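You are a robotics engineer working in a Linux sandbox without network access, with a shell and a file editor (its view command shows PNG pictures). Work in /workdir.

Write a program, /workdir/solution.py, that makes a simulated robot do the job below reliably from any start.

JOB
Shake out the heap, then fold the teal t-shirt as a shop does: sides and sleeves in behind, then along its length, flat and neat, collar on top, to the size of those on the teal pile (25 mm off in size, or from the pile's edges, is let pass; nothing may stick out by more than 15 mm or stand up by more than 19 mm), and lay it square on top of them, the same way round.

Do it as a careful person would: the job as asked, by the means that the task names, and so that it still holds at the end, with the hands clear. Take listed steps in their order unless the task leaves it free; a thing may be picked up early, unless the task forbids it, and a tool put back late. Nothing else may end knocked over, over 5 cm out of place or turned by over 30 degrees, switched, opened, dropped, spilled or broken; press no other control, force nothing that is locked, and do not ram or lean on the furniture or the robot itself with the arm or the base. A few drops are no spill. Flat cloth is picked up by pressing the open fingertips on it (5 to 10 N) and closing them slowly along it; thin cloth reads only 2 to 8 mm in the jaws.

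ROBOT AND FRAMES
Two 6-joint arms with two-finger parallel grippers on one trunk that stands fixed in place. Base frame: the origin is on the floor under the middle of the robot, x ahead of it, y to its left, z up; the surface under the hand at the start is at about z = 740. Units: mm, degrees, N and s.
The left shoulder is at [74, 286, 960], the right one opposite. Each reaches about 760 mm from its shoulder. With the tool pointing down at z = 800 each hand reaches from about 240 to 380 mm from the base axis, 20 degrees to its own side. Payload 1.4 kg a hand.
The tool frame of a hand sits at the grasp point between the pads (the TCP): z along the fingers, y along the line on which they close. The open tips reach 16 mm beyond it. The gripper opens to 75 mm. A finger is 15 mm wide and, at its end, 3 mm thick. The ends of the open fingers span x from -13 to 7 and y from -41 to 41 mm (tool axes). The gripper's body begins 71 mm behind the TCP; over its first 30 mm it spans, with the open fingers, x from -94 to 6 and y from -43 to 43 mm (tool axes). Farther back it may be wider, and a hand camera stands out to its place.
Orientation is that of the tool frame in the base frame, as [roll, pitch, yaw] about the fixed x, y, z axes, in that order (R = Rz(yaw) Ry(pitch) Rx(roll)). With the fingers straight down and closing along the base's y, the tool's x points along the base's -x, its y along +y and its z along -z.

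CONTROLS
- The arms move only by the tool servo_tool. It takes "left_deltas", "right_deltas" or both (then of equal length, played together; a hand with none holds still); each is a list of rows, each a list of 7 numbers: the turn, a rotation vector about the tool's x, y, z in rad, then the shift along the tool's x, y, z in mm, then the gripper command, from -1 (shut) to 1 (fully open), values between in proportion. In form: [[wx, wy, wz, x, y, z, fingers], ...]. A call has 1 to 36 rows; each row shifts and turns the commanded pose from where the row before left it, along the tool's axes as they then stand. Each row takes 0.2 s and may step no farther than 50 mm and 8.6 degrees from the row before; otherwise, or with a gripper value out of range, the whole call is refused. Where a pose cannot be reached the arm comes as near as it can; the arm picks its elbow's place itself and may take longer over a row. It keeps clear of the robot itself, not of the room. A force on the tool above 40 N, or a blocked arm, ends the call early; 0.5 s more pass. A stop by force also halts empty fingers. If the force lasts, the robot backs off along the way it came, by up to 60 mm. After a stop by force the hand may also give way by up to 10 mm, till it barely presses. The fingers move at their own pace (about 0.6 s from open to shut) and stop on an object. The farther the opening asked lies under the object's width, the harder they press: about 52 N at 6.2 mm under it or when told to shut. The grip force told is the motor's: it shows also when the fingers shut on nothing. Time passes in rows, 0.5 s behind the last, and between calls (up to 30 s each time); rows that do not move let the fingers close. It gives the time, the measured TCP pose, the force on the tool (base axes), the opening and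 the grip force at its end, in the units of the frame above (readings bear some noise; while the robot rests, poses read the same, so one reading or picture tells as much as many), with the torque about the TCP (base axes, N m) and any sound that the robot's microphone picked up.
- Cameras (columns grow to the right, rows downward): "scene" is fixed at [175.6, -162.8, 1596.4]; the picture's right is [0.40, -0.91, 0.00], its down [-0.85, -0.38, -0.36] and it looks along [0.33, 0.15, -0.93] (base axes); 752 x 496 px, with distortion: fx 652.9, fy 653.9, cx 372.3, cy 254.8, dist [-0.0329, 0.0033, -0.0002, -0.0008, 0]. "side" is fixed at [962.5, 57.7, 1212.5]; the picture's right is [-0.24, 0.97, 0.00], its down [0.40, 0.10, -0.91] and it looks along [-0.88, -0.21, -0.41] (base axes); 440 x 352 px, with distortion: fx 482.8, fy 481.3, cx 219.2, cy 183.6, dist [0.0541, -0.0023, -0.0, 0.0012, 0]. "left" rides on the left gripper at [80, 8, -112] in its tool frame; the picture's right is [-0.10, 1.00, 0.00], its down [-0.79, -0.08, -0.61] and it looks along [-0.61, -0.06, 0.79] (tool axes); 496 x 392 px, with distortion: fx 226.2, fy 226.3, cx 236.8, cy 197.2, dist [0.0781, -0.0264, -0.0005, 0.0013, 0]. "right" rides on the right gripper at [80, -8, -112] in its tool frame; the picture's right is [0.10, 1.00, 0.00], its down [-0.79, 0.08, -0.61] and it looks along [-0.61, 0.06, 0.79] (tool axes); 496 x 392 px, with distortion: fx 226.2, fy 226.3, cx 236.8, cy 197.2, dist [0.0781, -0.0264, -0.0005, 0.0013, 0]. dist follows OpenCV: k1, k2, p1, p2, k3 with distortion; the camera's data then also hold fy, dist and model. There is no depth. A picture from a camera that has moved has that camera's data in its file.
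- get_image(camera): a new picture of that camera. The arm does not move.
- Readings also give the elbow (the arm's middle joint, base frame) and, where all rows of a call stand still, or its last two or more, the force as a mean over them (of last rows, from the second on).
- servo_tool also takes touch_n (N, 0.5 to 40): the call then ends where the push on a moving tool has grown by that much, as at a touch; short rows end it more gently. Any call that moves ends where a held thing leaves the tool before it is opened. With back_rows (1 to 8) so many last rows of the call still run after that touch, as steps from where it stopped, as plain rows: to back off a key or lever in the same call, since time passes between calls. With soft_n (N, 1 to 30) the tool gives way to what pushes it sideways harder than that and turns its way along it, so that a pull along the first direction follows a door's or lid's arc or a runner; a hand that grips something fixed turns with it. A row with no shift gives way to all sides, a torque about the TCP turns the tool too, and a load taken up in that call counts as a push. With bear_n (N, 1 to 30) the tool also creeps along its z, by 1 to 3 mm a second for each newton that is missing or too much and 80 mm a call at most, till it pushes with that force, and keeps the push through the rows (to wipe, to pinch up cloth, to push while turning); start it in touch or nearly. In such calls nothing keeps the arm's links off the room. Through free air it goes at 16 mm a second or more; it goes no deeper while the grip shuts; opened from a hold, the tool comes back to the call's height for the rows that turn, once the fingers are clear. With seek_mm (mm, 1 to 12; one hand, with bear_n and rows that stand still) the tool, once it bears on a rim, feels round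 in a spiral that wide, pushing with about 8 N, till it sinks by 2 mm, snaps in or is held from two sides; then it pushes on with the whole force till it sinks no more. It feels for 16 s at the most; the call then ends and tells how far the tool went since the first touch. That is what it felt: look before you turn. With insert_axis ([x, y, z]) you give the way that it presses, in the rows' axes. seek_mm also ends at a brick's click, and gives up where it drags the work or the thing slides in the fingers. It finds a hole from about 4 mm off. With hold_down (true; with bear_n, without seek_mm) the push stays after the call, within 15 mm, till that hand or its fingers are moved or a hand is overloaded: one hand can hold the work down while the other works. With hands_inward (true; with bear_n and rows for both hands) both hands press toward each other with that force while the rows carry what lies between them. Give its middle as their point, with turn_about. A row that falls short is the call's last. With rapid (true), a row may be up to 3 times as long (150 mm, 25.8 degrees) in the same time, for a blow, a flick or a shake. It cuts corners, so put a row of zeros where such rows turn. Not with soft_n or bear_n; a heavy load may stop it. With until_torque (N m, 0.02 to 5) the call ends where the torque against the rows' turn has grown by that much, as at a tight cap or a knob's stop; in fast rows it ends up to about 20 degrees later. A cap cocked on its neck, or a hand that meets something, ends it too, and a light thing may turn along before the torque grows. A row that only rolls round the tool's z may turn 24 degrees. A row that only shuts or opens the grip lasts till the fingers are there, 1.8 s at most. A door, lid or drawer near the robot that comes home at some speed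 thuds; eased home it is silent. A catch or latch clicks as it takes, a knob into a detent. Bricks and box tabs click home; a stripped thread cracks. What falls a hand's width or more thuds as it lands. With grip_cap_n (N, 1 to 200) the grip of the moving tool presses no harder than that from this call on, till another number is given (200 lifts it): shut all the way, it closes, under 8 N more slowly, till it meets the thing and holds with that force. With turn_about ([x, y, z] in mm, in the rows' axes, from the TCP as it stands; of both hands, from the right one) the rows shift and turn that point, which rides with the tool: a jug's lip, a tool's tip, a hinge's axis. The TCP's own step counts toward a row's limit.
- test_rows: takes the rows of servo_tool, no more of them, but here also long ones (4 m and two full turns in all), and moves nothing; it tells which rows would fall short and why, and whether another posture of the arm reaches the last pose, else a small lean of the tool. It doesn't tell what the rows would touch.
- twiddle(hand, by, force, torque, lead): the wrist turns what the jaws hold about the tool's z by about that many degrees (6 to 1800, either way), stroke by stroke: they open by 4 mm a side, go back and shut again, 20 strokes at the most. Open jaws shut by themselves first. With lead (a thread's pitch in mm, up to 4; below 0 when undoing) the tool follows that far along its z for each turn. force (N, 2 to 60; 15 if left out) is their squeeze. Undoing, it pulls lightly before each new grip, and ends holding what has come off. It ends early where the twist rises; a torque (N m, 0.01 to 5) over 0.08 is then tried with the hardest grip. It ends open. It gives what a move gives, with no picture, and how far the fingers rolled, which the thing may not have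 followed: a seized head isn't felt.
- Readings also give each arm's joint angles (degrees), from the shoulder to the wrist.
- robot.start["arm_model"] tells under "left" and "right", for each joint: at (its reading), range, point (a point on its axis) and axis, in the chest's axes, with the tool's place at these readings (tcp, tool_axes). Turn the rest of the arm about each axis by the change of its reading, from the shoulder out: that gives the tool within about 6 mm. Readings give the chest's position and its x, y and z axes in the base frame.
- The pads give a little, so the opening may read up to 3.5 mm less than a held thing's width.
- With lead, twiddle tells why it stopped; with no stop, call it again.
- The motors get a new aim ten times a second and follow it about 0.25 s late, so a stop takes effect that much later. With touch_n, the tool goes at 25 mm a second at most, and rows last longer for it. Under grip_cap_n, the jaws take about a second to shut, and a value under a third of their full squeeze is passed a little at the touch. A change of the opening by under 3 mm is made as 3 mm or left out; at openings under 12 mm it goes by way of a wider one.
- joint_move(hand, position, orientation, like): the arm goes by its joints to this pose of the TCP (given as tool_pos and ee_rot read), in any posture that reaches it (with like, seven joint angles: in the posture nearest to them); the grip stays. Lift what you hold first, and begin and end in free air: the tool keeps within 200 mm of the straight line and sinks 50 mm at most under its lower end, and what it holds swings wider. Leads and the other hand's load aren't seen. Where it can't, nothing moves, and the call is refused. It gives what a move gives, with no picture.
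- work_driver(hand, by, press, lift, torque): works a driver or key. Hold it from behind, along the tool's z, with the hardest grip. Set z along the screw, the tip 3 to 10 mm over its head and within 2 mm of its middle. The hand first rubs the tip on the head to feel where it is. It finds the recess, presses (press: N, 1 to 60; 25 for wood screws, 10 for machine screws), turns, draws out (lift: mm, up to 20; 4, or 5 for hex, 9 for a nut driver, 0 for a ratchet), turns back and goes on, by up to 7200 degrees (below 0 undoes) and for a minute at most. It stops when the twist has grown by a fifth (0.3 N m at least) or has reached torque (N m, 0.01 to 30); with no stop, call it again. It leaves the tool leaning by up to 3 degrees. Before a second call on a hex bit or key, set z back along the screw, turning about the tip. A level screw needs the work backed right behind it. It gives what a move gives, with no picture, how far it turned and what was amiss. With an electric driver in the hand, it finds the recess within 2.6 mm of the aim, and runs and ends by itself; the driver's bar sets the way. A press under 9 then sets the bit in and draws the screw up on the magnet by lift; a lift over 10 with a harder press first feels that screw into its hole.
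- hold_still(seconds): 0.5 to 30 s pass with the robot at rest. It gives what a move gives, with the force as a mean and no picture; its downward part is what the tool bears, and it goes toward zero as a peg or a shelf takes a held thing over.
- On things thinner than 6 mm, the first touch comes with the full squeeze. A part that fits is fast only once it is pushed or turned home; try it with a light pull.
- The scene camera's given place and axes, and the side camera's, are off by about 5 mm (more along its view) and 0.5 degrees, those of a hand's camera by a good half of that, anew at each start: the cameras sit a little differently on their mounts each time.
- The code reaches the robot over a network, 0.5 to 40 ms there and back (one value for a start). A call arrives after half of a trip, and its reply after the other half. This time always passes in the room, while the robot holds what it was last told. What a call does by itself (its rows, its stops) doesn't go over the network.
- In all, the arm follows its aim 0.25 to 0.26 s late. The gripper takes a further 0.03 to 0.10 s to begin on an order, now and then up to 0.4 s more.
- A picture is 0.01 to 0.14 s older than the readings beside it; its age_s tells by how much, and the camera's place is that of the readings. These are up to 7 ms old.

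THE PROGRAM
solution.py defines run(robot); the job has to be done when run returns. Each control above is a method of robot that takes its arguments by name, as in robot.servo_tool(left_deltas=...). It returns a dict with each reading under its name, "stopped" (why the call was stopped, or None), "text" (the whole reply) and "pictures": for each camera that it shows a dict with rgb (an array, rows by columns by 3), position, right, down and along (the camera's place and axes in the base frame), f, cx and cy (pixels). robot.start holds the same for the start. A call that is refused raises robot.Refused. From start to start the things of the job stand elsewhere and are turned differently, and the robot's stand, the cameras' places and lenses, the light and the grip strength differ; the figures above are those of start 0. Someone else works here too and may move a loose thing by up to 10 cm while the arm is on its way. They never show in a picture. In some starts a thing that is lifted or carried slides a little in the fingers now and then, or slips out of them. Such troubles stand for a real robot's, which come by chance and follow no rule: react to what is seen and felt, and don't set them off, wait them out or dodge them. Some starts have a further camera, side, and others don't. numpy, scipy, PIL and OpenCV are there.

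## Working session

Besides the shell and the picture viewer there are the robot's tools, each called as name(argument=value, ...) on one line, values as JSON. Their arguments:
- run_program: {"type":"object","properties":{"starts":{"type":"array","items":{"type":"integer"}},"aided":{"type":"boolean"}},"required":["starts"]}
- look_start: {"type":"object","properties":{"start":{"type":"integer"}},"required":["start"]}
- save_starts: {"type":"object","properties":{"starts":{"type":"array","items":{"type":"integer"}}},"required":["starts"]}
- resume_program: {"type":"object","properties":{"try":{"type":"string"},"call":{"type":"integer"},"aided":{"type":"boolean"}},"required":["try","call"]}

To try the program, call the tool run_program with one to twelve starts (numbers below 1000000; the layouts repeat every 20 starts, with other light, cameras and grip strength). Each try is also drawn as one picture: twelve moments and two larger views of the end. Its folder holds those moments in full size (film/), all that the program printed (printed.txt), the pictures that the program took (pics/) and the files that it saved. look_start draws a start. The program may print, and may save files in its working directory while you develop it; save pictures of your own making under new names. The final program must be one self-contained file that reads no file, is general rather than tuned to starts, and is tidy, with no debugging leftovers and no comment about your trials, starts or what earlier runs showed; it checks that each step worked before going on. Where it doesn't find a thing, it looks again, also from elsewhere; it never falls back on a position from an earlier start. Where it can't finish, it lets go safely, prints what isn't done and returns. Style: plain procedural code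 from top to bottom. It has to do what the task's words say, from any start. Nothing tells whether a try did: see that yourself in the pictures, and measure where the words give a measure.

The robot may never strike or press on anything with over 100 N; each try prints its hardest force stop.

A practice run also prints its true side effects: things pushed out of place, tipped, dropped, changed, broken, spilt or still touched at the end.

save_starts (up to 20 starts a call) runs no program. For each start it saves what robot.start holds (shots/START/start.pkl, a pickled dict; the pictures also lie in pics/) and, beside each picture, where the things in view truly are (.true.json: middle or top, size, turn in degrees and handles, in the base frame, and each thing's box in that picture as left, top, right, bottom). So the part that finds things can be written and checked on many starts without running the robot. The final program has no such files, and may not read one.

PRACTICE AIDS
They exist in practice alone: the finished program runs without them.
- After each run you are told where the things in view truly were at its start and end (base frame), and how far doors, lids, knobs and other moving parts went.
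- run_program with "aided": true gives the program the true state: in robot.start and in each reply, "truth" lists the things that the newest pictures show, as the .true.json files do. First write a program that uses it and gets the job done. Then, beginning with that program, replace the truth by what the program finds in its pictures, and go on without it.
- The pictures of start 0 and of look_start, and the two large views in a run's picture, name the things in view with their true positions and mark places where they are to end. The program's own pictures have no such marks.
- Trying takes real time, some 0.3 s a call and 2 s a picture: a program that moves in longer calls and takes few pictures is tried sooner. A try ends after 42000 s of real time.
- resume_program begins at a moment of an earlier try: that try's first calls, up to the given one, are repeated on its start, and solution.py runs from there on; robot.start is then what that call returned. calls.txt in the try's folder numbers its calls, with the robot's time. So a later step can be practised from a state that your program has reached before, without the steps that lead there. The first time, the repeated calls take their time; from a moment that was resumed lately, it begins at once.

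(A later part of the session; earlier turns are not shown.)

```bash
cd /workdir; cat solution.py; echo ------; cat w/devrun.py; echo ------; cat w/parts/a_motion.py
```

```text
import sys; sys.path.insert(0,'/workdir/w')
import devrun; from devrun import mark
from d_shirt import *
import d_shirt as d, traceback
def run(r):
    devrun.begin(r)
    try:
        find_bearings(); world['home']=world['board']; world['bed']=choose_bed(); print(world['bed']); mark('cal')
        make_room(); mark('room')
        shake_out(); mark('shaken')
        spread_out(); mark('spread')
        for k in range(2):
            seen=inspect()
            turn_over(seen); mark('turned%d'%k)
            if seen['face up']: break
        inspect(); mark('end')
    except Exception: traceback.print_exc(file=sys.stdout)
------
import sys,os,pickle,time,traceback,glob
sys.path.insert(0,'/workdir/w'); sys.path.insert(0,'/workdir/w/parts')
import numpy as np, devlog, importlib
import a_motion as c
np.set_printoptions(precision=1,suppress=True,linewidth=200,legacy='1.25')
MODS=[importlib.import_module(os.path.basename(f)[:-3]) for f in sorted(glob.glob('/workdir/w/parts/?_*.py'))]
def setall(name,v):
    for m in MODS:
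        if hasattr(m,name): setattr(m,name,v)
from b_see import *
KEEP=('rgb','position','right','down','along','f','fy','cx','cy','dist','camera','joints')
R=None
def begin(r,resume=None):
    global R
    devlog.quiet(); R=devlog.Tap(r,c); setall('robot',R); readings.update(r.start)
    look0=MODS[1].look
    def look(*a,**k):
        P=look0(*a,**k)
        pickle.dump(([{k:p[k] for k in KEEP} for p in P],dict(world),dict(errors),dict(R.truth)),open(f'look_{R.n:03d}.pkl','wb'))
        print('LOOK',R.n); R.T(); return P
    setall('look',look)
    cal0=MODS[1].calibrate
    def calibrate(high,low):
        pickle.dump(([{k:p[k] for k in KEEP} for p in high],[{k:p[k] for k in KEEP} for p in low],dict(R.truth)),open('cal.pkl','wb')); cal0(high,low)
        b=R.truth.get('shirt board'); print('CAL',world,errors,b and world['board']-[*b['centre'][:2],b['yaw']+90])
    setall('calibrate',calibrate)
    if resume:
        S=pickle.load(open(resume,'rb')); aim.update(S['aim']); world.update(S['world']); errors.update(S['errors']); holding.update(S['holding']); R.n=S['n']; R.truth.update(S['truth']); readings.update(S['readings'])
        return R
    for h in HANDS: aim[h]=[None,None,1.0]; adopt_measured(h)
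    sweep({h:[joints_for(h,at_height(aim[h][0],max(aim[h][0][2],1000)),aim[h][1]),REST[h]] for h in HANDS},grip=-1)
    return R
def mark(tag):
    print('MARK',tag,R.n,time.strftime('%H:%M:%S')); R.T(); b=R.truth.get('shirt board')
    if b: print('    board',b['centre'],b['yaw']+90,world.get('board'))
    pickle.dump(dict(aim=aim,world=world,errors=errors,holding=holding,n=R.n,truth=R.truth,readings={k:v for k,v in readings.items() if k not in('pictures','truth')}),open(f'state_{tag}.pkl','wb')); sys.stdout.flush()
------
import cv2
import numpy as np
from scipy import ndimage
from scipy.optimize import least_squares
from scipy.spatial.transform import Rotation

TABLE_Z = 740.0
HANDS = ("left", "right")
SIDE = {"left": 1.0, "right": -1.0}
UP = np.array([0.0, 0.0, 1.0])

# Joint ranges that are used (turntable, shoulder, elbow, wrist pitch, wrist yaw, roll).
JOINT_LOW = np.array([-100, -80, 27, -84, -80, -115.0])
JOINT_HIGH = np.array([100, 112, 170, 85, 80, 115.0])
REST = {"left": (-8, -10, 85, 75, 0, 0), "right": (0, -10, 85, 75, 0, 0)}

robot = None
aim = {}        # hand -> [position, rotation, grip], as last commanded
readings = {}   # the newest readings
holding = set()   # the hands that hold cloth
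# How things truly stand against their readings. For a hand: the six joints' offsets (degrees) and the
# arm's shift (mm); then, for every camera, its turn (degrees) and shift (mm) on its mount.
errors = {"left": np.zeros(15), "right": np.zeros(15), "scene": np.zeros(6)}


class Trouble(Exception):
    """A step did not work; the hands let go and the job is looked at anew."""


# ---------------------------------------------------------------- arm geometry

def unit(degrees):
    return np.array([np.cos(np.radians(degrees)), np.sin(np.radians(degrees))])


def bearing(v):
    return np.degrees(np.arctan2(v[1], v[0]))


def wrap(degrees):
    return (degrees + 180) % 360 - 180


def at_height(xy, z):
    return np.array([xy[0], xy[1], z], float)


def shoulder(hand):
    return np.array([60.0, 300.0 * SIDE[hand], 960.0])


def tool_axes(heading, tilt):
    """Fingers down, swung up by tilt towards heading; the jaws close level and across it."""
    h, t = np.broadcast_arrays(np.radians(heading), np.radians(tilt))
    z = np.stack([np.sin(t) * np.cos(h), np.sin(t) * np.sin(h), -np.cos(t)], -1)
    y = np.stack([-np.sin(h), np.cos(h), np.zeros(h.shape)], -1)
    return np.stack([np.cross(y, z), y, z], -1)


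def joints_for(hand, position, axes):
    """Joint angles for one pose, or for a stack of poses."""
    x, z = axes[..., 0], axes[..., 2]
    wrist = position - 166.2 * z - 44.4 * x - shoulder(hand)
    turn = np.arctan2(wrist[..., 1], wrist[..., 0])
    out = np.stack([np.cos(turn), np.sin(turn), np.zeros(turn.shape)], -1)
    yaw = np.arcsin(np.clip((z * np.cross(UP, out)).sum(-1), -1, 1))
    pitch = (np.arctan2((z * out).sum(-1), z[..., 2]) + np.pi / 2) % (2 * np.pi) - np.pi / 2
    r = np.hypot(wrist[..., 0], wrist[..., 1]) - 20 - 74 * np.sin(pitch)
    h = wrist[..., 2] - 74 * np.cos(pitch)
    bend = np.arccos(np.clip((r * r + h * h - 264 ** 2 - 252.3 ** 2) / (2 * 264 * 252.3), -1, 1))
    lift = np.arctan2(r, h) - np.arctan2(252.3 * np.sin(bend), 264 + 252.3 * np.cos(bend))
    elbow = bend + np.radians(13.76)
    x0 = np.cos(pitch)[..., None] * out - np.sin(pitch)[..., None] * UP
    roll = np.arctan2((x * np.cross(z, x0)).sum(-1), (x * x0).sum(-1))
    return np.degrees(np.stack([turn, lift, elbow, pitch - lift - elbow, yaw, roll], -1))


def pose_for(hand, joints):
    turn, lift, elbow, wrist_pitch, yaw, roll = np.radians(joints)
    out = np.array([np.cos(turn), np.sin(turn), 0.0])
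    pitch = lift + elbow + wrist_pitch
    upper, fore, last, x0 = (np.sin(a) * out + np.cos(a) * UP
                             for a in (lift, lift + elbow - np.radians(13.76), pitch, pitch + np.pi / 2))
    wrist = shoulder(hand) + 20 * out + 264 * upper + 252.3 * fore + 74 * last
    z = np.cos(yaw) * last + np.sin(yaw) * np.cross(UP, out)
    x = np.cos(roll) * x0 + np.sin(roll) * np.cross(z, x0)
    return wrist + 166.2 * z + 44.4 * x, np.stack([x, np.cross(z, x), z], 1)


def arm_shift(hand, error):
    """The arms are set up so that the joints' offsets do not move a hand that points down straight ahead."""
    ahead = np.array([0, 20, 108, 52, 0, 0.0])
    return error[6:9] + pose_for(hand, ahead)[0] - pose_for(hand, ahead + error[:6])[0]


def true_pose(hand, joints, error=None):
    error = errors[hand] if error is None else error
    position, axes = pose_for(hand, joints + error[:6])
    return position + arm_shift(hand, error), axes


def true_joints(hand, position, axes):
    """The joint readings at which the tool truly has this pose."""
    return joints_for(hand, position - arm_shift(hand, errors[hand]), axes) - errors[hand][:6]


def in_range(joints):
    return ((joints >= JOINT_LOW) & (joints <= JOINT_HIGH)).all(-1)


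# ---------------------------------------------------------------- moving

def measured(hand):
    return np.array(readings[hand + "_tool_pos"], float)


def adopt_measured(hand):
    aim[hand][0] = measured(hand)
    aim[hand][1] = Rotation.from_euler("xyz", readings[hand + "_ee_rot"], degrees=True).as_matrix()


def play(poses, grip=None):
    """Runs the hands through their poses, one a row, and checks that they got there."""
    count = len(next(iter(poses.values())))
    for first in range(0, count, 36):
        deltas = {}
        for hand, path in poses.items():
            rows = []
            for position, axes in path[first:first + 36]:
                last_position, last_axes, last_grip = aim[hand]
                aim[hand] = [position, axes, last_grip if grip is None or hand in holding else grip]
                rows.append([*Rotation.from_matrix(last_axes.T @ axes).as_rotvec(),
                             *(last_axes.T @ (position - last_position)), aim[hand][2]])
            deltas[hand + "_deltas"] = np.array(rows, float).tolist()
        steps = np.vstack(list(deltas.values()))
        rapid = bool(np.linalg.norm(steps[:, 3:6], axis=1).max() > 49
                     or np.linalg.norm(steps[:, :3], axis=1).max() > np.radians(8.4))
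        reply = robot.servo_tool(rapid=rapid, **deltas)
        readings.update(reply)
        astray = any(np.linalg.norm(measured(hand) - aim[hand][0]) > 70 for hand in poses)
        if reply["stopped"] or astray or "out of reach" in reply["text"]:
            for hand in poses:
                adopt_measured(hand)
            raise Trouble(reply["stopped"] or "an arm fell short of its aim")
        for hand in holding:
            if readings[hand + "_grip_width"] < 0.5:
                raise Trouble(f"the {hand} hand has lost the cloth")


def sweep(routes, pace=100, grip=None, rest=0):
    """Moves the hands together through lists of joint angles, at most pace mm a row."""
    current = {hand: joints_for(hand, *aim[hand][:2]) for hand in routes}
    poses = {hand: [] for hand in routes}
    for leg in zip(*routes.values()):
        goal = dict(zip(routes, np.array(leg, float)))
        count = 1
        for hand in routes:
            samples = [pose_for(hand, q) for q in np.linspace(current[hand], goal[hand], 7)]
            for (p0, r0), (p1, r1) in zip(samples, samples[1:]):
                turn = np.degrees(Rotation.from_matrix(r0.T @ r1).magnitude())
                count = max(count, int(np.ceil(6 * max(np.linalg.norm(p1 - p0) / pace, turn / 20))))
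        for hand in routes:
            poses[hand] += [pose_for(hand, q) for q in np.linspace(current[hand], goal[hand], count + 1)[1:]]
        current = goal
    play({hand: path + path[-1:] * rest for hand, path in poses.items()}, grip)
```

```bash
cd /workdir; cat w/parts/b_see.py
```

```text
from a_motion import *
# ---------------------------------------------------------------- outlines on the table

TABLE_SIZE = (800.0, 1400.0)
BOARD_SIZE = (392.0, 322.0)
PILE_SIZE = (372.0, 286.0)
PILE_Z = TABLE_Z + 47
# Landmarks: their size, the layer of a picture that shows their edge, its height and its least step.
TABLE = {"table": (TABLE_SIZE, "light", TABLE_Z, 0.12)}
BOARD = {"board": (BOARD_SIZE, "wood", TABLE_Z + 5, 0.35)}

# The map of the table top: cell size, and the place of every cell.
CELL = 2.5
MAP_ORIGIN = np.array([50.0, -1000.0])
MAP_XY = MAP_ORIGIN + CELL * np.moveaxis(np.mgrid[:440, :640], 0, -1)


def rectangle(length, width):
    return np.array([(-1, -1), (1, -1), (1, 1), (-1, 1), (-1, -1)]) * (length / 2, width / 2)


def turned(points, degrees):
    c, s = unit(degrees)
    return np.asarray(points, float) @ np.array([[c, s], [-s, c]])


def placed(points, pose):
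    """From a thing's own frame to the base frame; pose is x, y and turn."""
    return turned(points, pose[2]) + pose[:2]


def local(points, pose):
    return turned(np.asarray(points, float) - pose[:2], -pose[2])


def inside(points, pose, size, margin=0):
    return (np.abs(local(points, pose)) < np.array(size) / 2 - margin).all(-1)


def beads(corners, spacing):
    """Points along a counter-clockwise line of corners, and their outward normals."""
    points, normals = [], []
    for a, b in zip(corners[:-1], corners[1:]):
        length = np.linalg.norm(b - a)
        count = max(1, round(length / spacing))
        points += [a + (b - a) * (k + 0.5) / count for k in range(count)]
        normals += [turned((b - a) / length, -90)] * count
    return np.array(points), np.array(normals)


def on_map(field, points):
    cells = (np.asarray(points, float) - MAP_ORIGIN) / CELL
    return ndimage.map_coordinates(np.asarray(field, np.float32), np.moveaxis(cells, -1, 0).reshape(2, -1),
                                   order=1).reshape(cells.shape[:-1])


def slopes_of(field, band):
    """The field's gradient on a map of half the size, smoothed over band mm; nan counts as no slope."""
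    slopes = np.gradient(cv2.GaussianBlur(np.asarray(field, np.float32), (5, 5), 1)[::2, ::2])
    return np.array([cv2.GaussianBlur(np.nan_to_num(slope), (0, 0), band / CELL / 2) for slope in slopes])


def best_poses(slopes, points, normals, turns):
    """For each turn, the place where a field falls off most across the outline; best first."""
    shape = (384, 480)
    spectra = np.fft.rfft2(slopes, shape)
    found = []
    for turn in turns:
        cells = np.round(turned(points, turn) / (2 * CELL)).astype(int) % shape
        kernel = np.zeros((2, *shape), np.float32)
        np.add.at(kernel, (slice(None), *cells.T), -turned(normals, turn).T)
        score = np.fft.irfft2((spectra * np.fft.rfft2(kernel).conj()).sum(0), shape)
        score = score[:slopes.shape[1], :slopes.shape[2]]
        cell = np.unravel_index(score.argmax(), score.shape)
        found.append((score[cell], np.array([*(MAP_ORIGIN + 2 * CELL * np.array(cell)), turn])))
    return [pose for _, pose in sorted(found, key=lambda item: -item[0])]


def edge_offsets(value_at, points, normals, reach, least):
    """How far along each normal the value falls most steeply; nan where it does not."""
    steps = np.arange(-reach - 4, reach + 4.01, 1.0)
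    values = value_at(points[:, None] + normals[:, None] * steps[:, None])
    falls = ndimage.gaussian_filter1d(values[:, :-8] - values[:, 8:], 1.5, axis=1)
    best = np.nan_to_num(falls).argmax(1)
    sure = (falls[np.arange(len(best)), best] > least) & (best > 0) & (best < falls.shape[1] - 1)
    return np.where(sure, steps[best + 4], np.nan)


def settle(field, points, normals, pose, reaches=(25, 12, 8)):
    """Draws an outline onto the field's edge; gives the pose and what is left at each point."""
    def offsets(reach):
        return edge_offsets(lambda p: on_map(field, p), placed(points, pose), turned(normals, pose[2]), reach, 0.3)

    pose = np.array(pose, float)
    for reach in reaches:
        off = offsets(reach)
        sure = np.isfinite(off)
        if sure.sum() < 5:
            break
        across = turned(normals[sure], pose[2])
        goal = placed(points[sure], pose) + across * off[sure, None]
        pose = pose + least_squares(
            lambda step: np.r_[((placed(points[sure], pose + step) - goal) * across).sum(1), 0.05 * step],
            np.zeros(3), loss="cauchy", f_scale=reach / 3).x
    return pose, offsets(30)


# ---------------------------------------------------------------- seeing

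# Two postures of both arms; their four pictures cover the part of the table that is in reach.
VIEWS = ({"left": (2, 25, 79, 71, -43, -100), "right": (52, -2, 91, 74, -28, -106)},
         {"left": (-55, 3, 69, 79, 37, 110), "right": (-16, 24, 60, 82, -24, -110)})
# Lower views, like the stances of the work, that serve to calibrate the arms: left x, y, heading, tilt.
NEAR_VIEWS = ((300, 300, 0, 0), (600, 300, 0, 30), (300, 200, 60, 0), (350, 330, -70, 0))
# What the shut gripper hides of its own camera's picture, in focal lengths from the centre.
GRIPPER_SHADOW = np.array([(-0.08, -0.22), (0.08, -0.22), (0.38, 0.22), (0.44, 0.41), (0.86, 0.45),
                           (0.86, 1.5), (-0.86, 1.5), (-0.86, 0.45), (-0.44, 0.41), (-0.38, 0.22)])
BEAM = (160.0, 440.0, 900.0)   # how far the robot's own beam reaches ahead, sideways and up

# How large each part of a camera's error is likely to be.
HAND_SPREAD = np.array([0.5, 0.5, 0.5, 3.5, 1.5, 3.5, 2.5, 2.5, 2.5, 0.3, 0.3, 0.3, 2, 2, 2.5])
SPREAD = {"left": HAND_SPREAD, "right": HAND_SPREAD, "scene": np.array([0.35, 0.35, 0.35, 3.5, 3.5, 3.5])}

world = {}   # the poses of the table, the board and the pile, as last seen


def prepare(picture, camera, joints=None):
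    """Adds to a picture its brightness, tealness and woodness, and how far each pixel is from its rims."""
    rgb = picture["rgb"].astype(np.float32)
    clear = np.ones(rgb.shape[:2], np.uint8)
    if camera in HANDS:
        shadow = GRIPPER_SHADOW * picture["f"] + (picture["cx"], picture["cy"])
        cv2.fillPoly(clear, [shadow.round().astype(np.int32)], 0)
    bright, spread = rgb.mean(2), np.ptp(rgb, axis=2)
    plain = (clear > 0) & (spread < 0.35 * bright)
    white = np.median(rgb[plain & (bright >= np.percentile(bright[plain], 60))], axis=0)
    red, green, blue = np.moveaxis(cv2.GaussianBlur(rgb / white, (0, 0), 0.6), -1, 0)
    light = np.log((red + green + blue) / 3 + 0.05)
    teal = np.clip((np.minimum(green, 1.15 * blue) - red) / (green + red + 0.08) / 0.27, 0, 1)
    return {**picture, "camera": camera, "joints": joints,
            "colour": np.dstack([red, green, blue]),
            "light": light, "teal": teal,
            "cloth": np.where((teal < 0.4) & (light < -1.1), np.float32("nan"), teal),
            "wood": np.clip((red - blue) / (red + blue + 0.15) / 0.27, 0, 1),
            "clear": cv2.distanceTransform(np.pad(clear, 1), cv2.DIST_L2, 3)[1:-1, 1:-1]}


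def eye(picture, error=None):
    """True place and axes of the camera that took a picture."""
    camera = picture["camera"]
    error = errors[camera] if error is None else error
    place, axes = np.array(picture["position"]), np.array([picture["right"], picture["down"], picture["along"]]).T
    if camera in HANDS:
        read_tool, read_axes = pose_for(camera, picture["joints"])
        true_tool, true_axes = true_pose(camera, picture["joints"], error)
        turn = true_axes @ read_axes.T
        place, axes = true_tool + turn @ (place - read_tool), turn @ axes
    return place + axes @ error[-3:], axes @ cv2.Rodrigues(np.radians(error[-6:-3]))[0]


def in_picture(picture, layer, points, z, error=None):
    """A layer of the picture at points of a level plane; nan where these are not in view."""
    place, axes = eye(picture, error)
    rays = (points - place[:2]) @ axes[:2] + (z - place[2]) * axes[2]
    x, y = np.moveaxis(np.clip(rays[..., :2] / np.maximum(rays[..., 2:], 1), -1.4, 1.4), -1, 0)
    k1, k2, p1, p2, k3 = picture["dist"]
    r2 = x * x + y * y
    scale = 1 + k1 * r2 + k2 * r2 ** 2 + k3 * r2 ** 3
    u = (picture["f"] * (x * scale + 2 * p1 * x * y + p2 * (r2 + 2 * x * x)) + picture["cx"]).astype(np.float32)
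    v = (picture["fy"] * (y * scale + p1 * (r2 + 2 * y * y) + 2 * p2 * x * y) + picture["cy"]).astype(np.float32)
    passing = place[:2] + (points - place[:2]) * (place[2] - BEAM[2]) / (place[2] - z)
    hidden = (passing[..., 0] < BEAM[0]) & (np.abs(passing[..., 1]) < BEAM[1])
    values = cv2.remap(picture[layer], u, v, cv2.INTER_LINEAR)
    values[hidden | (r2 > 1.95) | (cv2.remap(picture["clear"], u, v, cv2.INTER_LINEAR) < 2)] = np.nan
    return values


def chart(pictures, layer, z, past_pile=False):
    """Maps a layer at height z, each cell mostly from the picture that sees it best; nan where none does."""
    total, weights = 0, 0
    for picture in pictures:
        place, _ = eye(picture)
        slant = np.linalg.norm(MAP_XY - place[:2], axis=-1) / (place[2] - z)
        margin = np.nan_to_num(in_picture(picture, "clear", MAP_XY, z))
        values = in_picture(picture, layer, MAP_XY, z)
        weight = np.minimum(margin / 15, 1) ** 2 / (0.4 + slant ** 2) ** 4
        if past_pile:
            for height in (z, PILE_Z):
                passing = place[:2] + (MAP_XY - place[:2]) * (place[2] - height) / (place[2] - z)
                weight *= ~inside(passing, world["board"], BOARD_SIZE, -5)
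        weight = (weight[..., None] if values.ndim == 3 else weight) * np.isfinite(values)
        total, weights = total + weight * np.nan_to_num(values), weights + weight
    return (total / np.where(weights > 1e-8, weights, np.nan)).astype(np.float32)


def sightings(picture, landmarks, reach):
    """Rays to where a picture shows the landmarks' edges, with the points of the edges that they belong to."""
    place, axes = eye(picture)
    for name, (size, layer, z, least) in landmarks.items():
        points, normals = beads(rectangle(*size), 12)
        where, across = placed(points, world[name]), turned(normals, world[name][2])
        off = edge_offsets(lambda p: in_picture(picture, layer, p, z), where, across, reach, least)
        rays = np.c_[where + across * off[:, None], np.full(len(off), z)] - place
        pixel = np.maximum((rays ** 2).sum(1) / (place[2] - z) / 230, 1.2)
        shaded = (normals[:, 0] > 0.5) & (name == "table")   # the wall's shadow blurs the far edge
        sure = pixel < 9
        yield name, z, rays[sure] @ axes, points[sure], normals[sure], (pixel + 12 * shaded)[sure]


def align(pictures, landmarks, reaches, cameras=()):
    """Adjusts the landmarks' poses, and these cameras' errors, till all pictures agree on the landmarks' edges."""
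    unknowns = {**{camera: errors[camera] for camera in cameras}, **{name: world[name] for name in landmarks}}
    state = np.concatenate(list(unknowns.values()))
    cuts = np.cumsum([len(value) for value in unknowns.values()])[:-1]
    prior = np.diag(np.concatenate([SPREAD[camera] ** -2 for camera in cameras] + [np.zeros(3 * len(landmarks))]))

    def misfit(values):
        trial, terms = dict(zip(unknowns, np.split(values, cuts))), []
        for picture, edges in zip(pictures, seen):
            place, axes = eye(picture, trial.get(picture["camera"]))
            for name, z, rays, points, normals, pixel in edges:
                rays = rays @ axes.T
                hits = place[:2] + rays[:, :2] * (z - place[2]) / rays[:, 2:]
                terms.append(((local(hits, trial[name]) - points) * normals).sum(1) / pixel)
        return np.concatenate(terms)

    for reach in reaches:
        seen = [list(sightings(picture, landmarks, reach)) for picture in pictures]
        off = misfit(state)
        slopes = np.array([misfit(state + nudge) - off for nudge in 0.01 * np.eye(len(state))]).T / 0.01
        step = np.zeros(len(state))
        for tolerance in np.geomspace(reach / 3, max(0.5, reach / 12), 12):
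            weighted = slopes.T * 0.3 / tolerance ** 2 / (1 + ((off + slopes @ step) / tolerance) ** 2)
            step = -np.linalg.solve(weighted @ slopes + prior + 1e-3 * np.eye(len(state)),
                                    weighted @ off + prior @ state)
        state = state + step
        for name, value in zip(unknowns, np.split(state, cuts)):
            (errors if name in errors else world)[name] = value


def best_wrist(pictures, landmarks):
    """Tries all likely offsets of a wrist and gives those that show the landmarks' edges best."""
    trials = np.mgrid[-9:9.1:1, -4:4.1:1, -10:10.1:1.25].reshape(3, -1).T @ np.eye(3, len(HAND_SPREAD), 3)
    oddness = ((trials / HAND_SPREAD) ** 2).sum(1)
    trials, score = trials[oddness < 10], -oddness[oddness < 10] / 4
    for name, (size, layer, z, least) in landmarks.items():
        points, normals = beads(rectangle(*size), 25)
        where, across = placed(points, world[name]), turned(normals, world[name][2])
        line = where[:, None] + across[:, None] * np.array([-35, -12, 12])[:, None]
        for index, trial in enumerate(trials):
            for picture in pictures:
                deep, inside, outside = in_picture(picture, layer, line, z, trial).T
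                score[index] += np.nansum(np.clip((inside - outside) / least, 0, 2) * (deep > outside))
    return trials[score.argmax()]


def calibrate(high, low):
    """Finds the table, the board, and how the arms and cameras truly stand against their readings."""
    slopes = sum(slopes_of(in_picture(picture, "light", MAP_XY, TABLE_Z), 20) for picture in high)
    world["table"] = best_poses(slopes, *beads(rectangle(*TABLE_SIZE), 20), range(-30, 31, 2))[0]
    align(high, TABLE, (80, 60, 40, 20), errors)
    slopes = sum(slopes_of(in_picture(picture, "teal", MAP_XY, PILE_Z), 15) for picture in high)
    world["board"] = best_poses(slopes, *beads(rectangle(*PILE_SIZE), 10), range(-44, 45, 2))[0]
    align(high, TABLE | BOARD, (35, 20), errors)
    for hand in HANDS:
        errors[hand] = best_wrist([picture for picture in high if picture["camera"] == hand], TABLE | BOARD)
    align(high + low, TABLE | BOARD, (30, 25, 20, 12, 8, 6, 6), errors)


def find_board(pictures):
    wood = np.where(inside(MAP_XY, world["table"], TABLE_SIZE, -40), chart(pictures, "wood", TABLE_Z + 5), np.nan)
    world["board"] = best_poses(slopes_of(wood, 5), *beads(rectangle(*BOARD_SIZE), 10), range(-44, 45, 2))[0]
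    align(pictures, BOARD, (15, 8, 6))


def take_picture(camera):
    joints = joints_for(camera, *aim[camera][:2]) if camera in HANDS else None
    return prepare(robot.get_image(camera=camera)["pictures"][camera], camera, joints)


def look(hands=HANDS):
    """Pictures of the table from above, by the cameras of these empty hands."""
    pictures = []
    for view in VIEWS:
        sweep({hand: [view[hand]] for hand in hands}, grip=-1, rest=1)
        pictures += [take_picture(hand) for hand in hands]
    return pictures


def find_bearings():
    """Looks from above and from nearby, and calibrates by what is seen."""
    high, low = [take_picture("scene")] + look(), []
    sweep({hand: [REST[hand]] for hand in HANDS})
    for x, y, heading, tilt in NEAR_VIEWS:
        sweep({hand: [joints_for(hand, np.array([x, y * SIDE[hand], 940.0]), tool_axes(heading * SIDE[hand], tilt))]
               for hand in HANDS}, rest=1)
        low += [take_picture(hand) for hand in HANDS]
    sweep({hand: [REST[hand]] for hand in HANDS})
    calibrate(high, low)
```

```bash
cd /workdir; cat w/parts/c_hands.py; echo -------; cat w/parts/d_shirt.py
```

```text
from b_see import *
# ---------------------------------------------------------------- working with the fingertips

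FINGER = 14.0   # from the grasp point to where cloth is held, along the fingers
SWIVELS, TILTS = np.meshgrid(np.arange(-90, 91, 5.0), np.arange(-30, 124, 3.0), indexing="ij")


def tip_of(hand, read=False):
    """Where the fingertips are told to be, or where they are read to be, corrected."""
    axes = Rotation.from_euler("xyz", readings[hand + "_ee_rot"], degrees=True).as_matrix()
    position, axes = true_pose(hand, joints_for(hand, *((measured(hand), axes) if read else aim[hand][:2])))
    return position + FINGER * axes[:, 2]


def stance(hand):
    """Heading and tilt of the tool, as it is told to be."""
    axes = true_pose(hand, joints_for(hand, *aim[hand][:2]))[1]
    heading = wrap(bearing(axes[:, 1]) - 90)
    return heading, np.degrees(np.arctan2(axes[:2, 2] @ unit(heading), -axes[2, 2]))


def options(hand, tip, heading, firmness=1.0, floor=TABLE_Z):
    """Joint angles and awkwardness of every stance that puts the fingertips here; inf where none does."""
    axes = tool_axes(heading + SWIVELS, TILTS)
    tool = tip - FINGER * axes[..., 2]
    joints = true_joints(hand, tool, axes)
    room = np.minimum(joints - JOINT_LOW, JOINT_HIGH - joints)
    camera, wrist = tool + axes @ (100, 0, -112), tool + axes @ (-44, 0, -166)
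    clear = camera[..., 2] - min(0, tip[2] - floor - 6) > floor + 22
    for part, margin in ((camera, 5), (wrist, 35)):
        clear &= (part[..., 0] > BEAM[0] + margin) | (part[..., 2] > BEAM[2] + 30 + margin)
    cost = firmness * (SWIVELS / 20) ** 2 + (TILTS / 50) ** 2 + (np.maximum(0, 10 - room) ** 2).sum(-1) / 60
    return joints, np.where(clear & (room.min(-1) > 0), cost, np.inf)


def awkwardness(hand, tip, heading=0.0, firmness=1.0, floor=TABLE_Z):
    return options(hand, tip, heading, firmness, floor)[1].min()


def postures(hand, tips, headings, firmness=1.0, floor=TABLE_Z, start=None):
    """The smoothest and least awkward joint angles along a path of the fingertips."""
    def change(swivel, tilt):
        return ((SWIVELS - swivel) / 5) ** 2 + ((TILTS - tilt) / 6) ** 2

    totals, choices = [], []
    total = np.zeros(SWIVELS.shape) if start is None else change(start[0] - headings[0], start[1])
    steps = -np.add.outer(np.arange(-3, 4) ** 2, (np.arange(-6, 7) / 2) ** 2)
    for tip, heading in zip(tips, headings):
        joints, cost = options(hand, tip, heading, firmness, floor)
        total = ndimage.grey_erosion(total, structure=steps, mode="nearest") + cost
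        if not np.isfinite(total.min()):
            raise Trouble(f"the {hand} hand cannot reach {np.round(tip)}")
        totals.append(total)
        choices.append(joints)
    path, onward = [], 0
    for total, joints in zip(totals[::-1], choices[::-1]):
        best = np.unravel_index((total + onward).argmin(), total.shape)
        onward = change(SWIVELS[best], TILTS[best])
        path.append(joints[best])
    return path[::-1]


def carry(paths, headings=None, pace=45, firmness=1.0, floor=TABLE_Z, grip=None, rest=0):
    """Moves the fingertips together along lines of points, turning evenly to the given headings."""
    corners = {hand: np.array([tip_of(hand), *path], float) for hand, path in paths.items()}
    legs = np.max([np.linalg.norm(np.diff(points, axis=0), axis=1) for points in corners.values()], axis=0)
    turn = max(abs(heading - stance(hand)[0]) for hand, heading in headings.items()) if headings else 0
    counts = np.ceil(np.maximum(legs / pace, turn / 8 * legs / (legs.sum() + 1e-6))).clip(1).astype(int)
    poses = {}
    for hand, points in corners.items():
        tips = np.vstack([np.linspace(a, b, count + 1)[1:] for a, b, count in zip(points, points[1:], counts)])
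        first = stance(hand)
        turning = np.linspace(first[0], headings[hand] if headings else first[0], len(tips) + 1)[1:]
        path = [pose_for(hand, joints) for joints in postures(hand, tips, turning, firmness, floor, first)]
        poses[hand] = path + path[-1:] * rest
    play(poses, grip)


def shift(moves, grip=None, rows=1):
    """Small moves of the hands that leave their turn as it is."""
    play({hand: [(aim[hand][0] + np.array(move) * k / rows, aim[hand][1]) for k in range(1, rows + 1)]
          for hand, move in moves.items()}, grip)


def lag(hand):
    return aim[hand][0] - measured(hand)


def retire(hands):
    """Takes empty hands up and back to where they rest."""
    routes = {}
    for hand in hands:
        joints = joints_for(hand, *aim[hand][:2])
        raised = joints - (0, 25, 0, 0, 0, 0) if aim[hand][0][2] < 1000 else joints
        routes[hand] = [raised, REST[hand]]
    sweep(routes)


def hover(spots, headings, firmness=1.0, floor=TABLE_Z, grip=0.2):
    """Brings open hands from above to just over their spots."""
    routes = {}
    for hand, spot in spots.items():
        tips = [at_height(spot, floor + height) for height in (190, 130, 70, 18)]
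        routes[hand] = postures(hand, tips, [headings[hand]] * 4, firmness, floor)
    sweep({hand: route[:3] for hand, route in routes.items()}, grip=grip)
    sweep({hand: route[3:] for hand, route in routes.items()}, pace=30)


def pinch(spots, headings, opening=0.2, firmness=1.0, floor=TABLE_Z):
    """Presses the open fingertips on the cloth and shuts them along it, across the heading."""
    hover(spots, headings, firmness, floor, opening)
    for depth in (14, 24):
        moves = {}
        for hand, spot in spots.items():
            softness = max(0, np.linalg.norm(spot - shoulder(hand)[:2]) - 400) / 22
            moves[hand] = at_height(0.7 * (spot - tip_of(hand, read=True)[:2]).clip(-10, 10),
                                    floor - depth - softness - tip_of(hand)[2])
        shift(moves, rows=3)
        shift({hand: (0, 0, 0) for hand in spots}, grip=-1)
        holding.update(hand for hand in spots if readings[hand + "_grip_width"] > 1)
        spots = {hand: spot for hand, spot in spots.items() if hand not in holding}
        if not spots:
            return
        shift({hand: (0, 0, floor + 25 - tip_of(hand)[2]) for hand in spots}, grip=opening, rows=3)
    raise Trouble("the fingers did not pick up the cloth")


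def let_go(hands, floor=TABLE_Z):
    """Opens the hands and draws them up."""
    holding.difference_update(hands)
    shift({hand: (0, 0, 0) for hand in hands}, grip=-0.2)
    carry({hand: [tip_of(hand) + 40 * UP, at_height(tip_of(hand), max(tip_of(hand)[2] + 50, floor + 200))]
           for hand in hands}, firmness=0.3, floor=floor)


def gap():
    return np.linalg.norm(tip_of("left", read=True) - tip_of("right", read=True))


def pull_taut():
    """Moves the hands apart till the cloth between them holds them back; gives its length."""
    across = tip_of("left") - tip_of("right")
    across /= np.linalg.norm(across)
    while gap() < 860:
        if np.linalg.norm(tip_of("left") - tip_of("right")) - gap() > 24:
            return gap()
        shift({hand: 15 * SIDE[hand] * across for hand in HANDS})
    raise Trouble("the hands do not hold the same cloth")


def shake(hands, stroke, times=2):
    play({hand: [(aim[hand][0] + np.array(stroke) * out, aim[hand][1]) for out in (1, 1, 0, 0) * times]
          for hand in hands})


def farthest(hand, start, direction, z, most, floor=TABLE_Z):
    """How far from start, up to most, the fingertips reach with ease at height z."""
    for distance in np.arange(most, 0, -5.0):
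        if awkwardness(hand, at_height(start + distance * unit(direction), z), direction, 0.3, floor) < 7:
            return distance
    raise Trouble(f"the {hand} hand cannot reach out")


def push_board(goal):
    """Slides the board sideways towards a pose, with the right hand's open fingertips at its edge."""
    board = world["board"]
    sign = np.sign(local(goal[:2], board)[1])
    start, end = (placed((0, -sign * (BOARD_SIZE[1] / 2 + 8)), pose) for pose in (board, goal))
    back = -sign * 25 * unit(board[2] + 90)
    hover({"right": start + back}, {"right": board[2] - sign * 90}, 300, grip=1)
    carry({"right": [at_height(start + back, TABLE_Z - 4)]}, firmness=300)
    carry({"right": [at_height(start, TABLE_Z - 4), at_height(end, TABLE_Z - 4)]},
          {"right": goal[2] - sign * 90}, 25, 300)
    for _ in range(3):
        short = end - tip_of("right", read=True)[:2]
        if sign * short @ unit(goal[2] + 90) < 5:
            break
        carry({"right": [tip_of("right") + at_height(short.clip(-40, 40), 0)]}, pace=20, firmness=300)
    carry({"right": [at_height(end + back, TABLE_Z + 5), at_height(end + back, TABLE_Z + 200)]}, firmness=1)


def move_board(goal, tolerance):
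    """Pushes the board till it is seen to lie at the goal."""
    for _ in range(4):
        if abs(local(goal[:2], world["board"])[1]) < tolerance:
            return
        push_board(goal)
        retire(["right"])
        find_board(look())
        sweep({hand: [REST[hand]] for hand in HANDS})
    raise Trouble("the board would not slide to its place")
-------
from c_hands import *
# ---------------------------------------------------------------- the shirt

# The shirt's own frame starts in the middle of its hem; x runs across it and y to the collar.
HALF_OUTLINE = np.array([(230, 0), (230, 415), (262, 398), (358, 520), (326, 557), (290, 588),
                         (207, 645), (91, 704), (79, 722), (20, 705)], float)
OUTLINE = np.vstack([HALF_OUTLINE, HALF_OUTLINE[::-1] * (-1, 1), HALF_OUTLINE[:1]])
FOLD = PILE_SIZE[1] / 2
HEM_FOLD, SHOULDER_FOLD = np.array([FOLD, 0.0]), np.array([FOLD, 678.0])


def cloth_on_table(pictures, z=TABLE_Z + 3):
    """A map that is 1 on the shirt, 0 on the bare table and nan where neither is seen; and the shirt's cells."""
    field = chart(pictures, "cloth", z, past_pile=True)
    labels, count = ndimage.label(ndimage.binary_opening(field > 0.5, iterations=2))
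    sizes = np.bincount(labels.ravel())[1:]
    if not count or sizes.max() * CELL ** 2 < 8000:
        raise Trouble("the shirt is not in sight")
    shirt = ndimage.binary_fill_holes(ndimage.binary_dilation(labels == 1 + sizes.argmax(), iterations=3, mask=field > 0.5))
    return np.where(shirt, np.fmax(field, ndimage.binary_erosion(shirt, iterations=2)), field), shirt


def outermost_tip(shirt, origin):
    """The shirt's tip that is farthest from origin: where to pinch it, and the way that it points."""
    points = MAP_XY[shirt]
    tip = points[np.linalg.norm(points - origin, axis=1).argmax()]
    direction = bearing(tip - points[np.linalg.norm(points - tip, axis=1) < 60].mean(0))
    tip = points[np.linalg.norm(points - tip, axis=1) < 25].mean(0)
    return tip, direction


def across(direction, hand, spot):
    """The heading at which the jaws shut along a direction."""
    outward = bearing(spot - shoulder(hand)[:2]) / 2
    return outward + wrap(2 * (direction + 90 - outward)) / 2


def piece(wanted):
    points, normals = beads(OUTLINE, 8)
    keep = wanted(*points.T)
    return points[keep], normals[keep]


HEM_PIECE = piece(lambda x, y: (x > 20) & (y < 220))
SHOULDER_PIECE = piece(lambda x, y: (x > -100) & (y > 580))
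SLEEVE_PIECE = piece(lambda x, y: (x > -90) & (y > 330))
FAR_PIECE = piece(lambda x, y: (x > -100) & (x < 290))


def fit(field, outline, pose):
    """Settles a piece of the outline on the map; gives its pose and the share of it that fits."""
    pose, off = settle(field, *outline, pose)
    return pose, np.mean(np.abs(off) < 5)


def search(field, outline, turns):
    poses = best_poses(slopes_of(field, 6), *outline, turns)
    return max((fit(field, outline, pose) for pose in poses[:5]), key=lambda found: found[1])


def choose_bed():
    """Where to lay the shirt for its folds: collar to the left, on the table and well in reach."""
    best = None
    for bed in np.mgrid[350:520:5, -470:-280:10, -16:17:1].reshape(3, -1).T.astype(float):
        points = placed([(-FOLD, 0), (-FOLD, 690), (FOLD, 720), (300, 520), (-120, 680), (230, 20)], bed)
        if (inside(points[:4], world["table"], TABLE_SIZE, 10).all() and points[:2, 0].min() > 230
                and points[1, 1] < 360 and np.linalg.norm(points[4] - shoulder("right")[:2]) < 670):
            cost = (np.linalg.norm(points[3] - shoulder("left")[:2]) + 1.5 * abs(bed[2])
                    + 0.3 * np.linalg.norm(points[5] - shoulder("right")[:2]))
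            best = (cost, bed) if best is None or cost < best[0] else best
    return best[1]


def make_room():
    """Slides the board to the right till it is clear of the bed."""
    board = world["board"]
    overlap = local(placed(rectangle(*BOARD_SIZE), board), world["bed"])[:, 1].max() + 45
    if overlap > 0:
        move_board(board - (*(overlap + 10) * unit(board[2] + 90), 0), 20)


def lay_down(ends, direction, hanging, height=8):
    """Lets the hanging cloth touch down far out and draws it towards the robot, so that it lies flat."""
    headings = dict.fromkeys(HANDS, direction)
    out = min(farthest(hand, ends[hand], direction, TABLE_Z + hanging, hanging + 40) for hand in HANDS)
    carry({hand: [at_height(ends[hand] + out * unit(direction), TABLE_Z + hanging)] for hand in HANDS},
          headings, firmness=0.3)
    carry({hand: [at_height(ends[hand], TABLE_Z + 25), at_height(ends[hand], TABLE_Z + height)] for hand in HANDS},
          headings, firmness=0.3)


def hold_up(middle, direction, length, z):
    """Raises the cloth between the hands, level and taut; gives its length."""
    line = {hand: middle + SIDE[hand] * length / 2 * unit(direction + 90) for hand in HANDS}
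    carry({hand: [at_height(tip_of(hand), max(tip_of(hand)[2], TABLE_Z + 90)), at_height(line[hand], z)]
           for hand in HANDS}, dict.fromkeys(HANDS, direction), 60, 0.3)
    return pull_taut()


def shake_out():
    """Hangs the shirt by a sleeve from the left hand and shakes it; the right hand takes the trailing corner."""
    for _ in range(3):
        _, shirt = cloth_on_table(look(), TABLE_Z + 12)
        spot, direction = outermost_tip(shirt, MAP_XY[shirt].mean(0))
        sweep({hand: [REST[hand]] for hand in HANDS})
        hand = "left" if awkwardness("left", at_height(spot, TABLE_Z), across(direction, "left", spot)) < 5 else "right"
        pinch({hand: spot}, {hand: across(direction, hand, spot)}, 0.4)
        if hand == "left":
            break
        carry({hand: [at_height(spot, TABLE_Z + 60), (420, 100, TABLE_Z + 60), (420, 110, TABLE_Z + 15)]}, firmness=0.1)
        let_go([hand])
        retire([hand])
    sweep({"right": [(-35, -10, 85, 75, 0, 0)]})
    carry({"left": [at_height(spot, 900), (400, -40, 1250), (350, -20, 1490)]}, {"left": -45}, 60, 0.1)
    shake(["left"], (0, 0, -100))
    carry({"left": [(380, 180, 1380), (400, 390, 1150)]}, {"left": 0}, 50, 0.1)
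    _, shirt = cloth_on_table(look(["right"]))
    spot, direction = outermost_tip(shirt & (MAP_XY[..., 1] < 250), tip_of("left")[:2])
    pinch({"right": spot}, {"right": across(direction, "right", spot)}, 0.4)


def spread_out():
    """From a sleeve and the opposite corner of the hem to a shirt whose far side lies flat."""
    length = hold_up(np.array([500.0, -20.0]), 0, np.linalg.norm(tip_of("left") - tip_of("right")), 1300)
    print("diagonal", length)
    shake(HANDS, (-100, 0, 0))
    lay_down({hand: np.array([280, -20 + SIDE[hand] * (length + 10) / 2]) for hand in HANDS}, 0, 450, 40)
    let_go(["left"])
    retire(["left"])
    field, _ = cloth_on_table(look(["left"]))
    pose, share = search(field, SLEEVE_PIECE, range(-80, -15, 3))
    print("sleeve", pose, share)
    pose, share = fit(field, SHOULDER_PIECE, pose)
    print("shoulder", pose, share)
    pinch({"left": placed(SHOULDER_FOLD - (0, 4), pose)}, {"left": pose[2]})
    bed = world["bed"]
    length = hold_up(placed((100, 340), bed), bed[2], 560, 1290)
    print("oblique", length)
    shake(HANDS, (0, 0, -60))
    lay_down({hand: placed((-FOLD - 20, 340 + SIDE[hand] * (length + 10) / 2), bed) for hand in HANDS}, bed[2], 500)
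    let_go(HANDS)
    retire(HANDS)


def inspect():
    pictures = look()
    sweep({hand: [REST[hand]] for hand in HANDS})
    field, shirt = cloth_on_table(pictures)
    pose, share = search(field, FAR_PIECE, world["bed"][2] + np.arange(-20, 21, 2))
    hem, hem_share = fit(field, HEM_PIECE, pose)
    top, top_share = fit(field, SHOULDER_PIECE, pose)
    chest = placed(np.mgrid[-70:71:5, 420:561:5].reshape(2, -1).T, top)
    print_share = np.mean(on_map(chart(pictures, "teal", TABLE_Z + 3), chest) < 0.4)
    print("inspect", pose, share, hem, hem_share, top, top_share, "print", print_share)
    return {"field": field, "shirt": shirt, "hem": hem, "top": top, "face up": print_share > 0.05}


def turn_over(seen):
    """Lifts the shirt by its far fold line and lays it back the other way up, that side folded on top."""
    bed = world["bed"]
    pinch({"left": placed(SHOULDER_FOLD - (0, 4), seen["top"]), "right": placed(HEM_FOLD + (0, 3), seen["hem"])},
          {"left": seen["top"][2], "right": seen["hem"][2]})
    length = hold_up(placed((100, 340), bed), bed[2], 600, 1280)
    print("fold line", length)
    shake(HANDS, (0, 0, -60), 1)
    lay_down({hand: placed((-FOLD, 340 + SIDE[hand] * (length + 10) / 2), bed) for hand in HANDS}, bed[2], 500)
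    let_go(HANDS)
    retire(HANDS)
```

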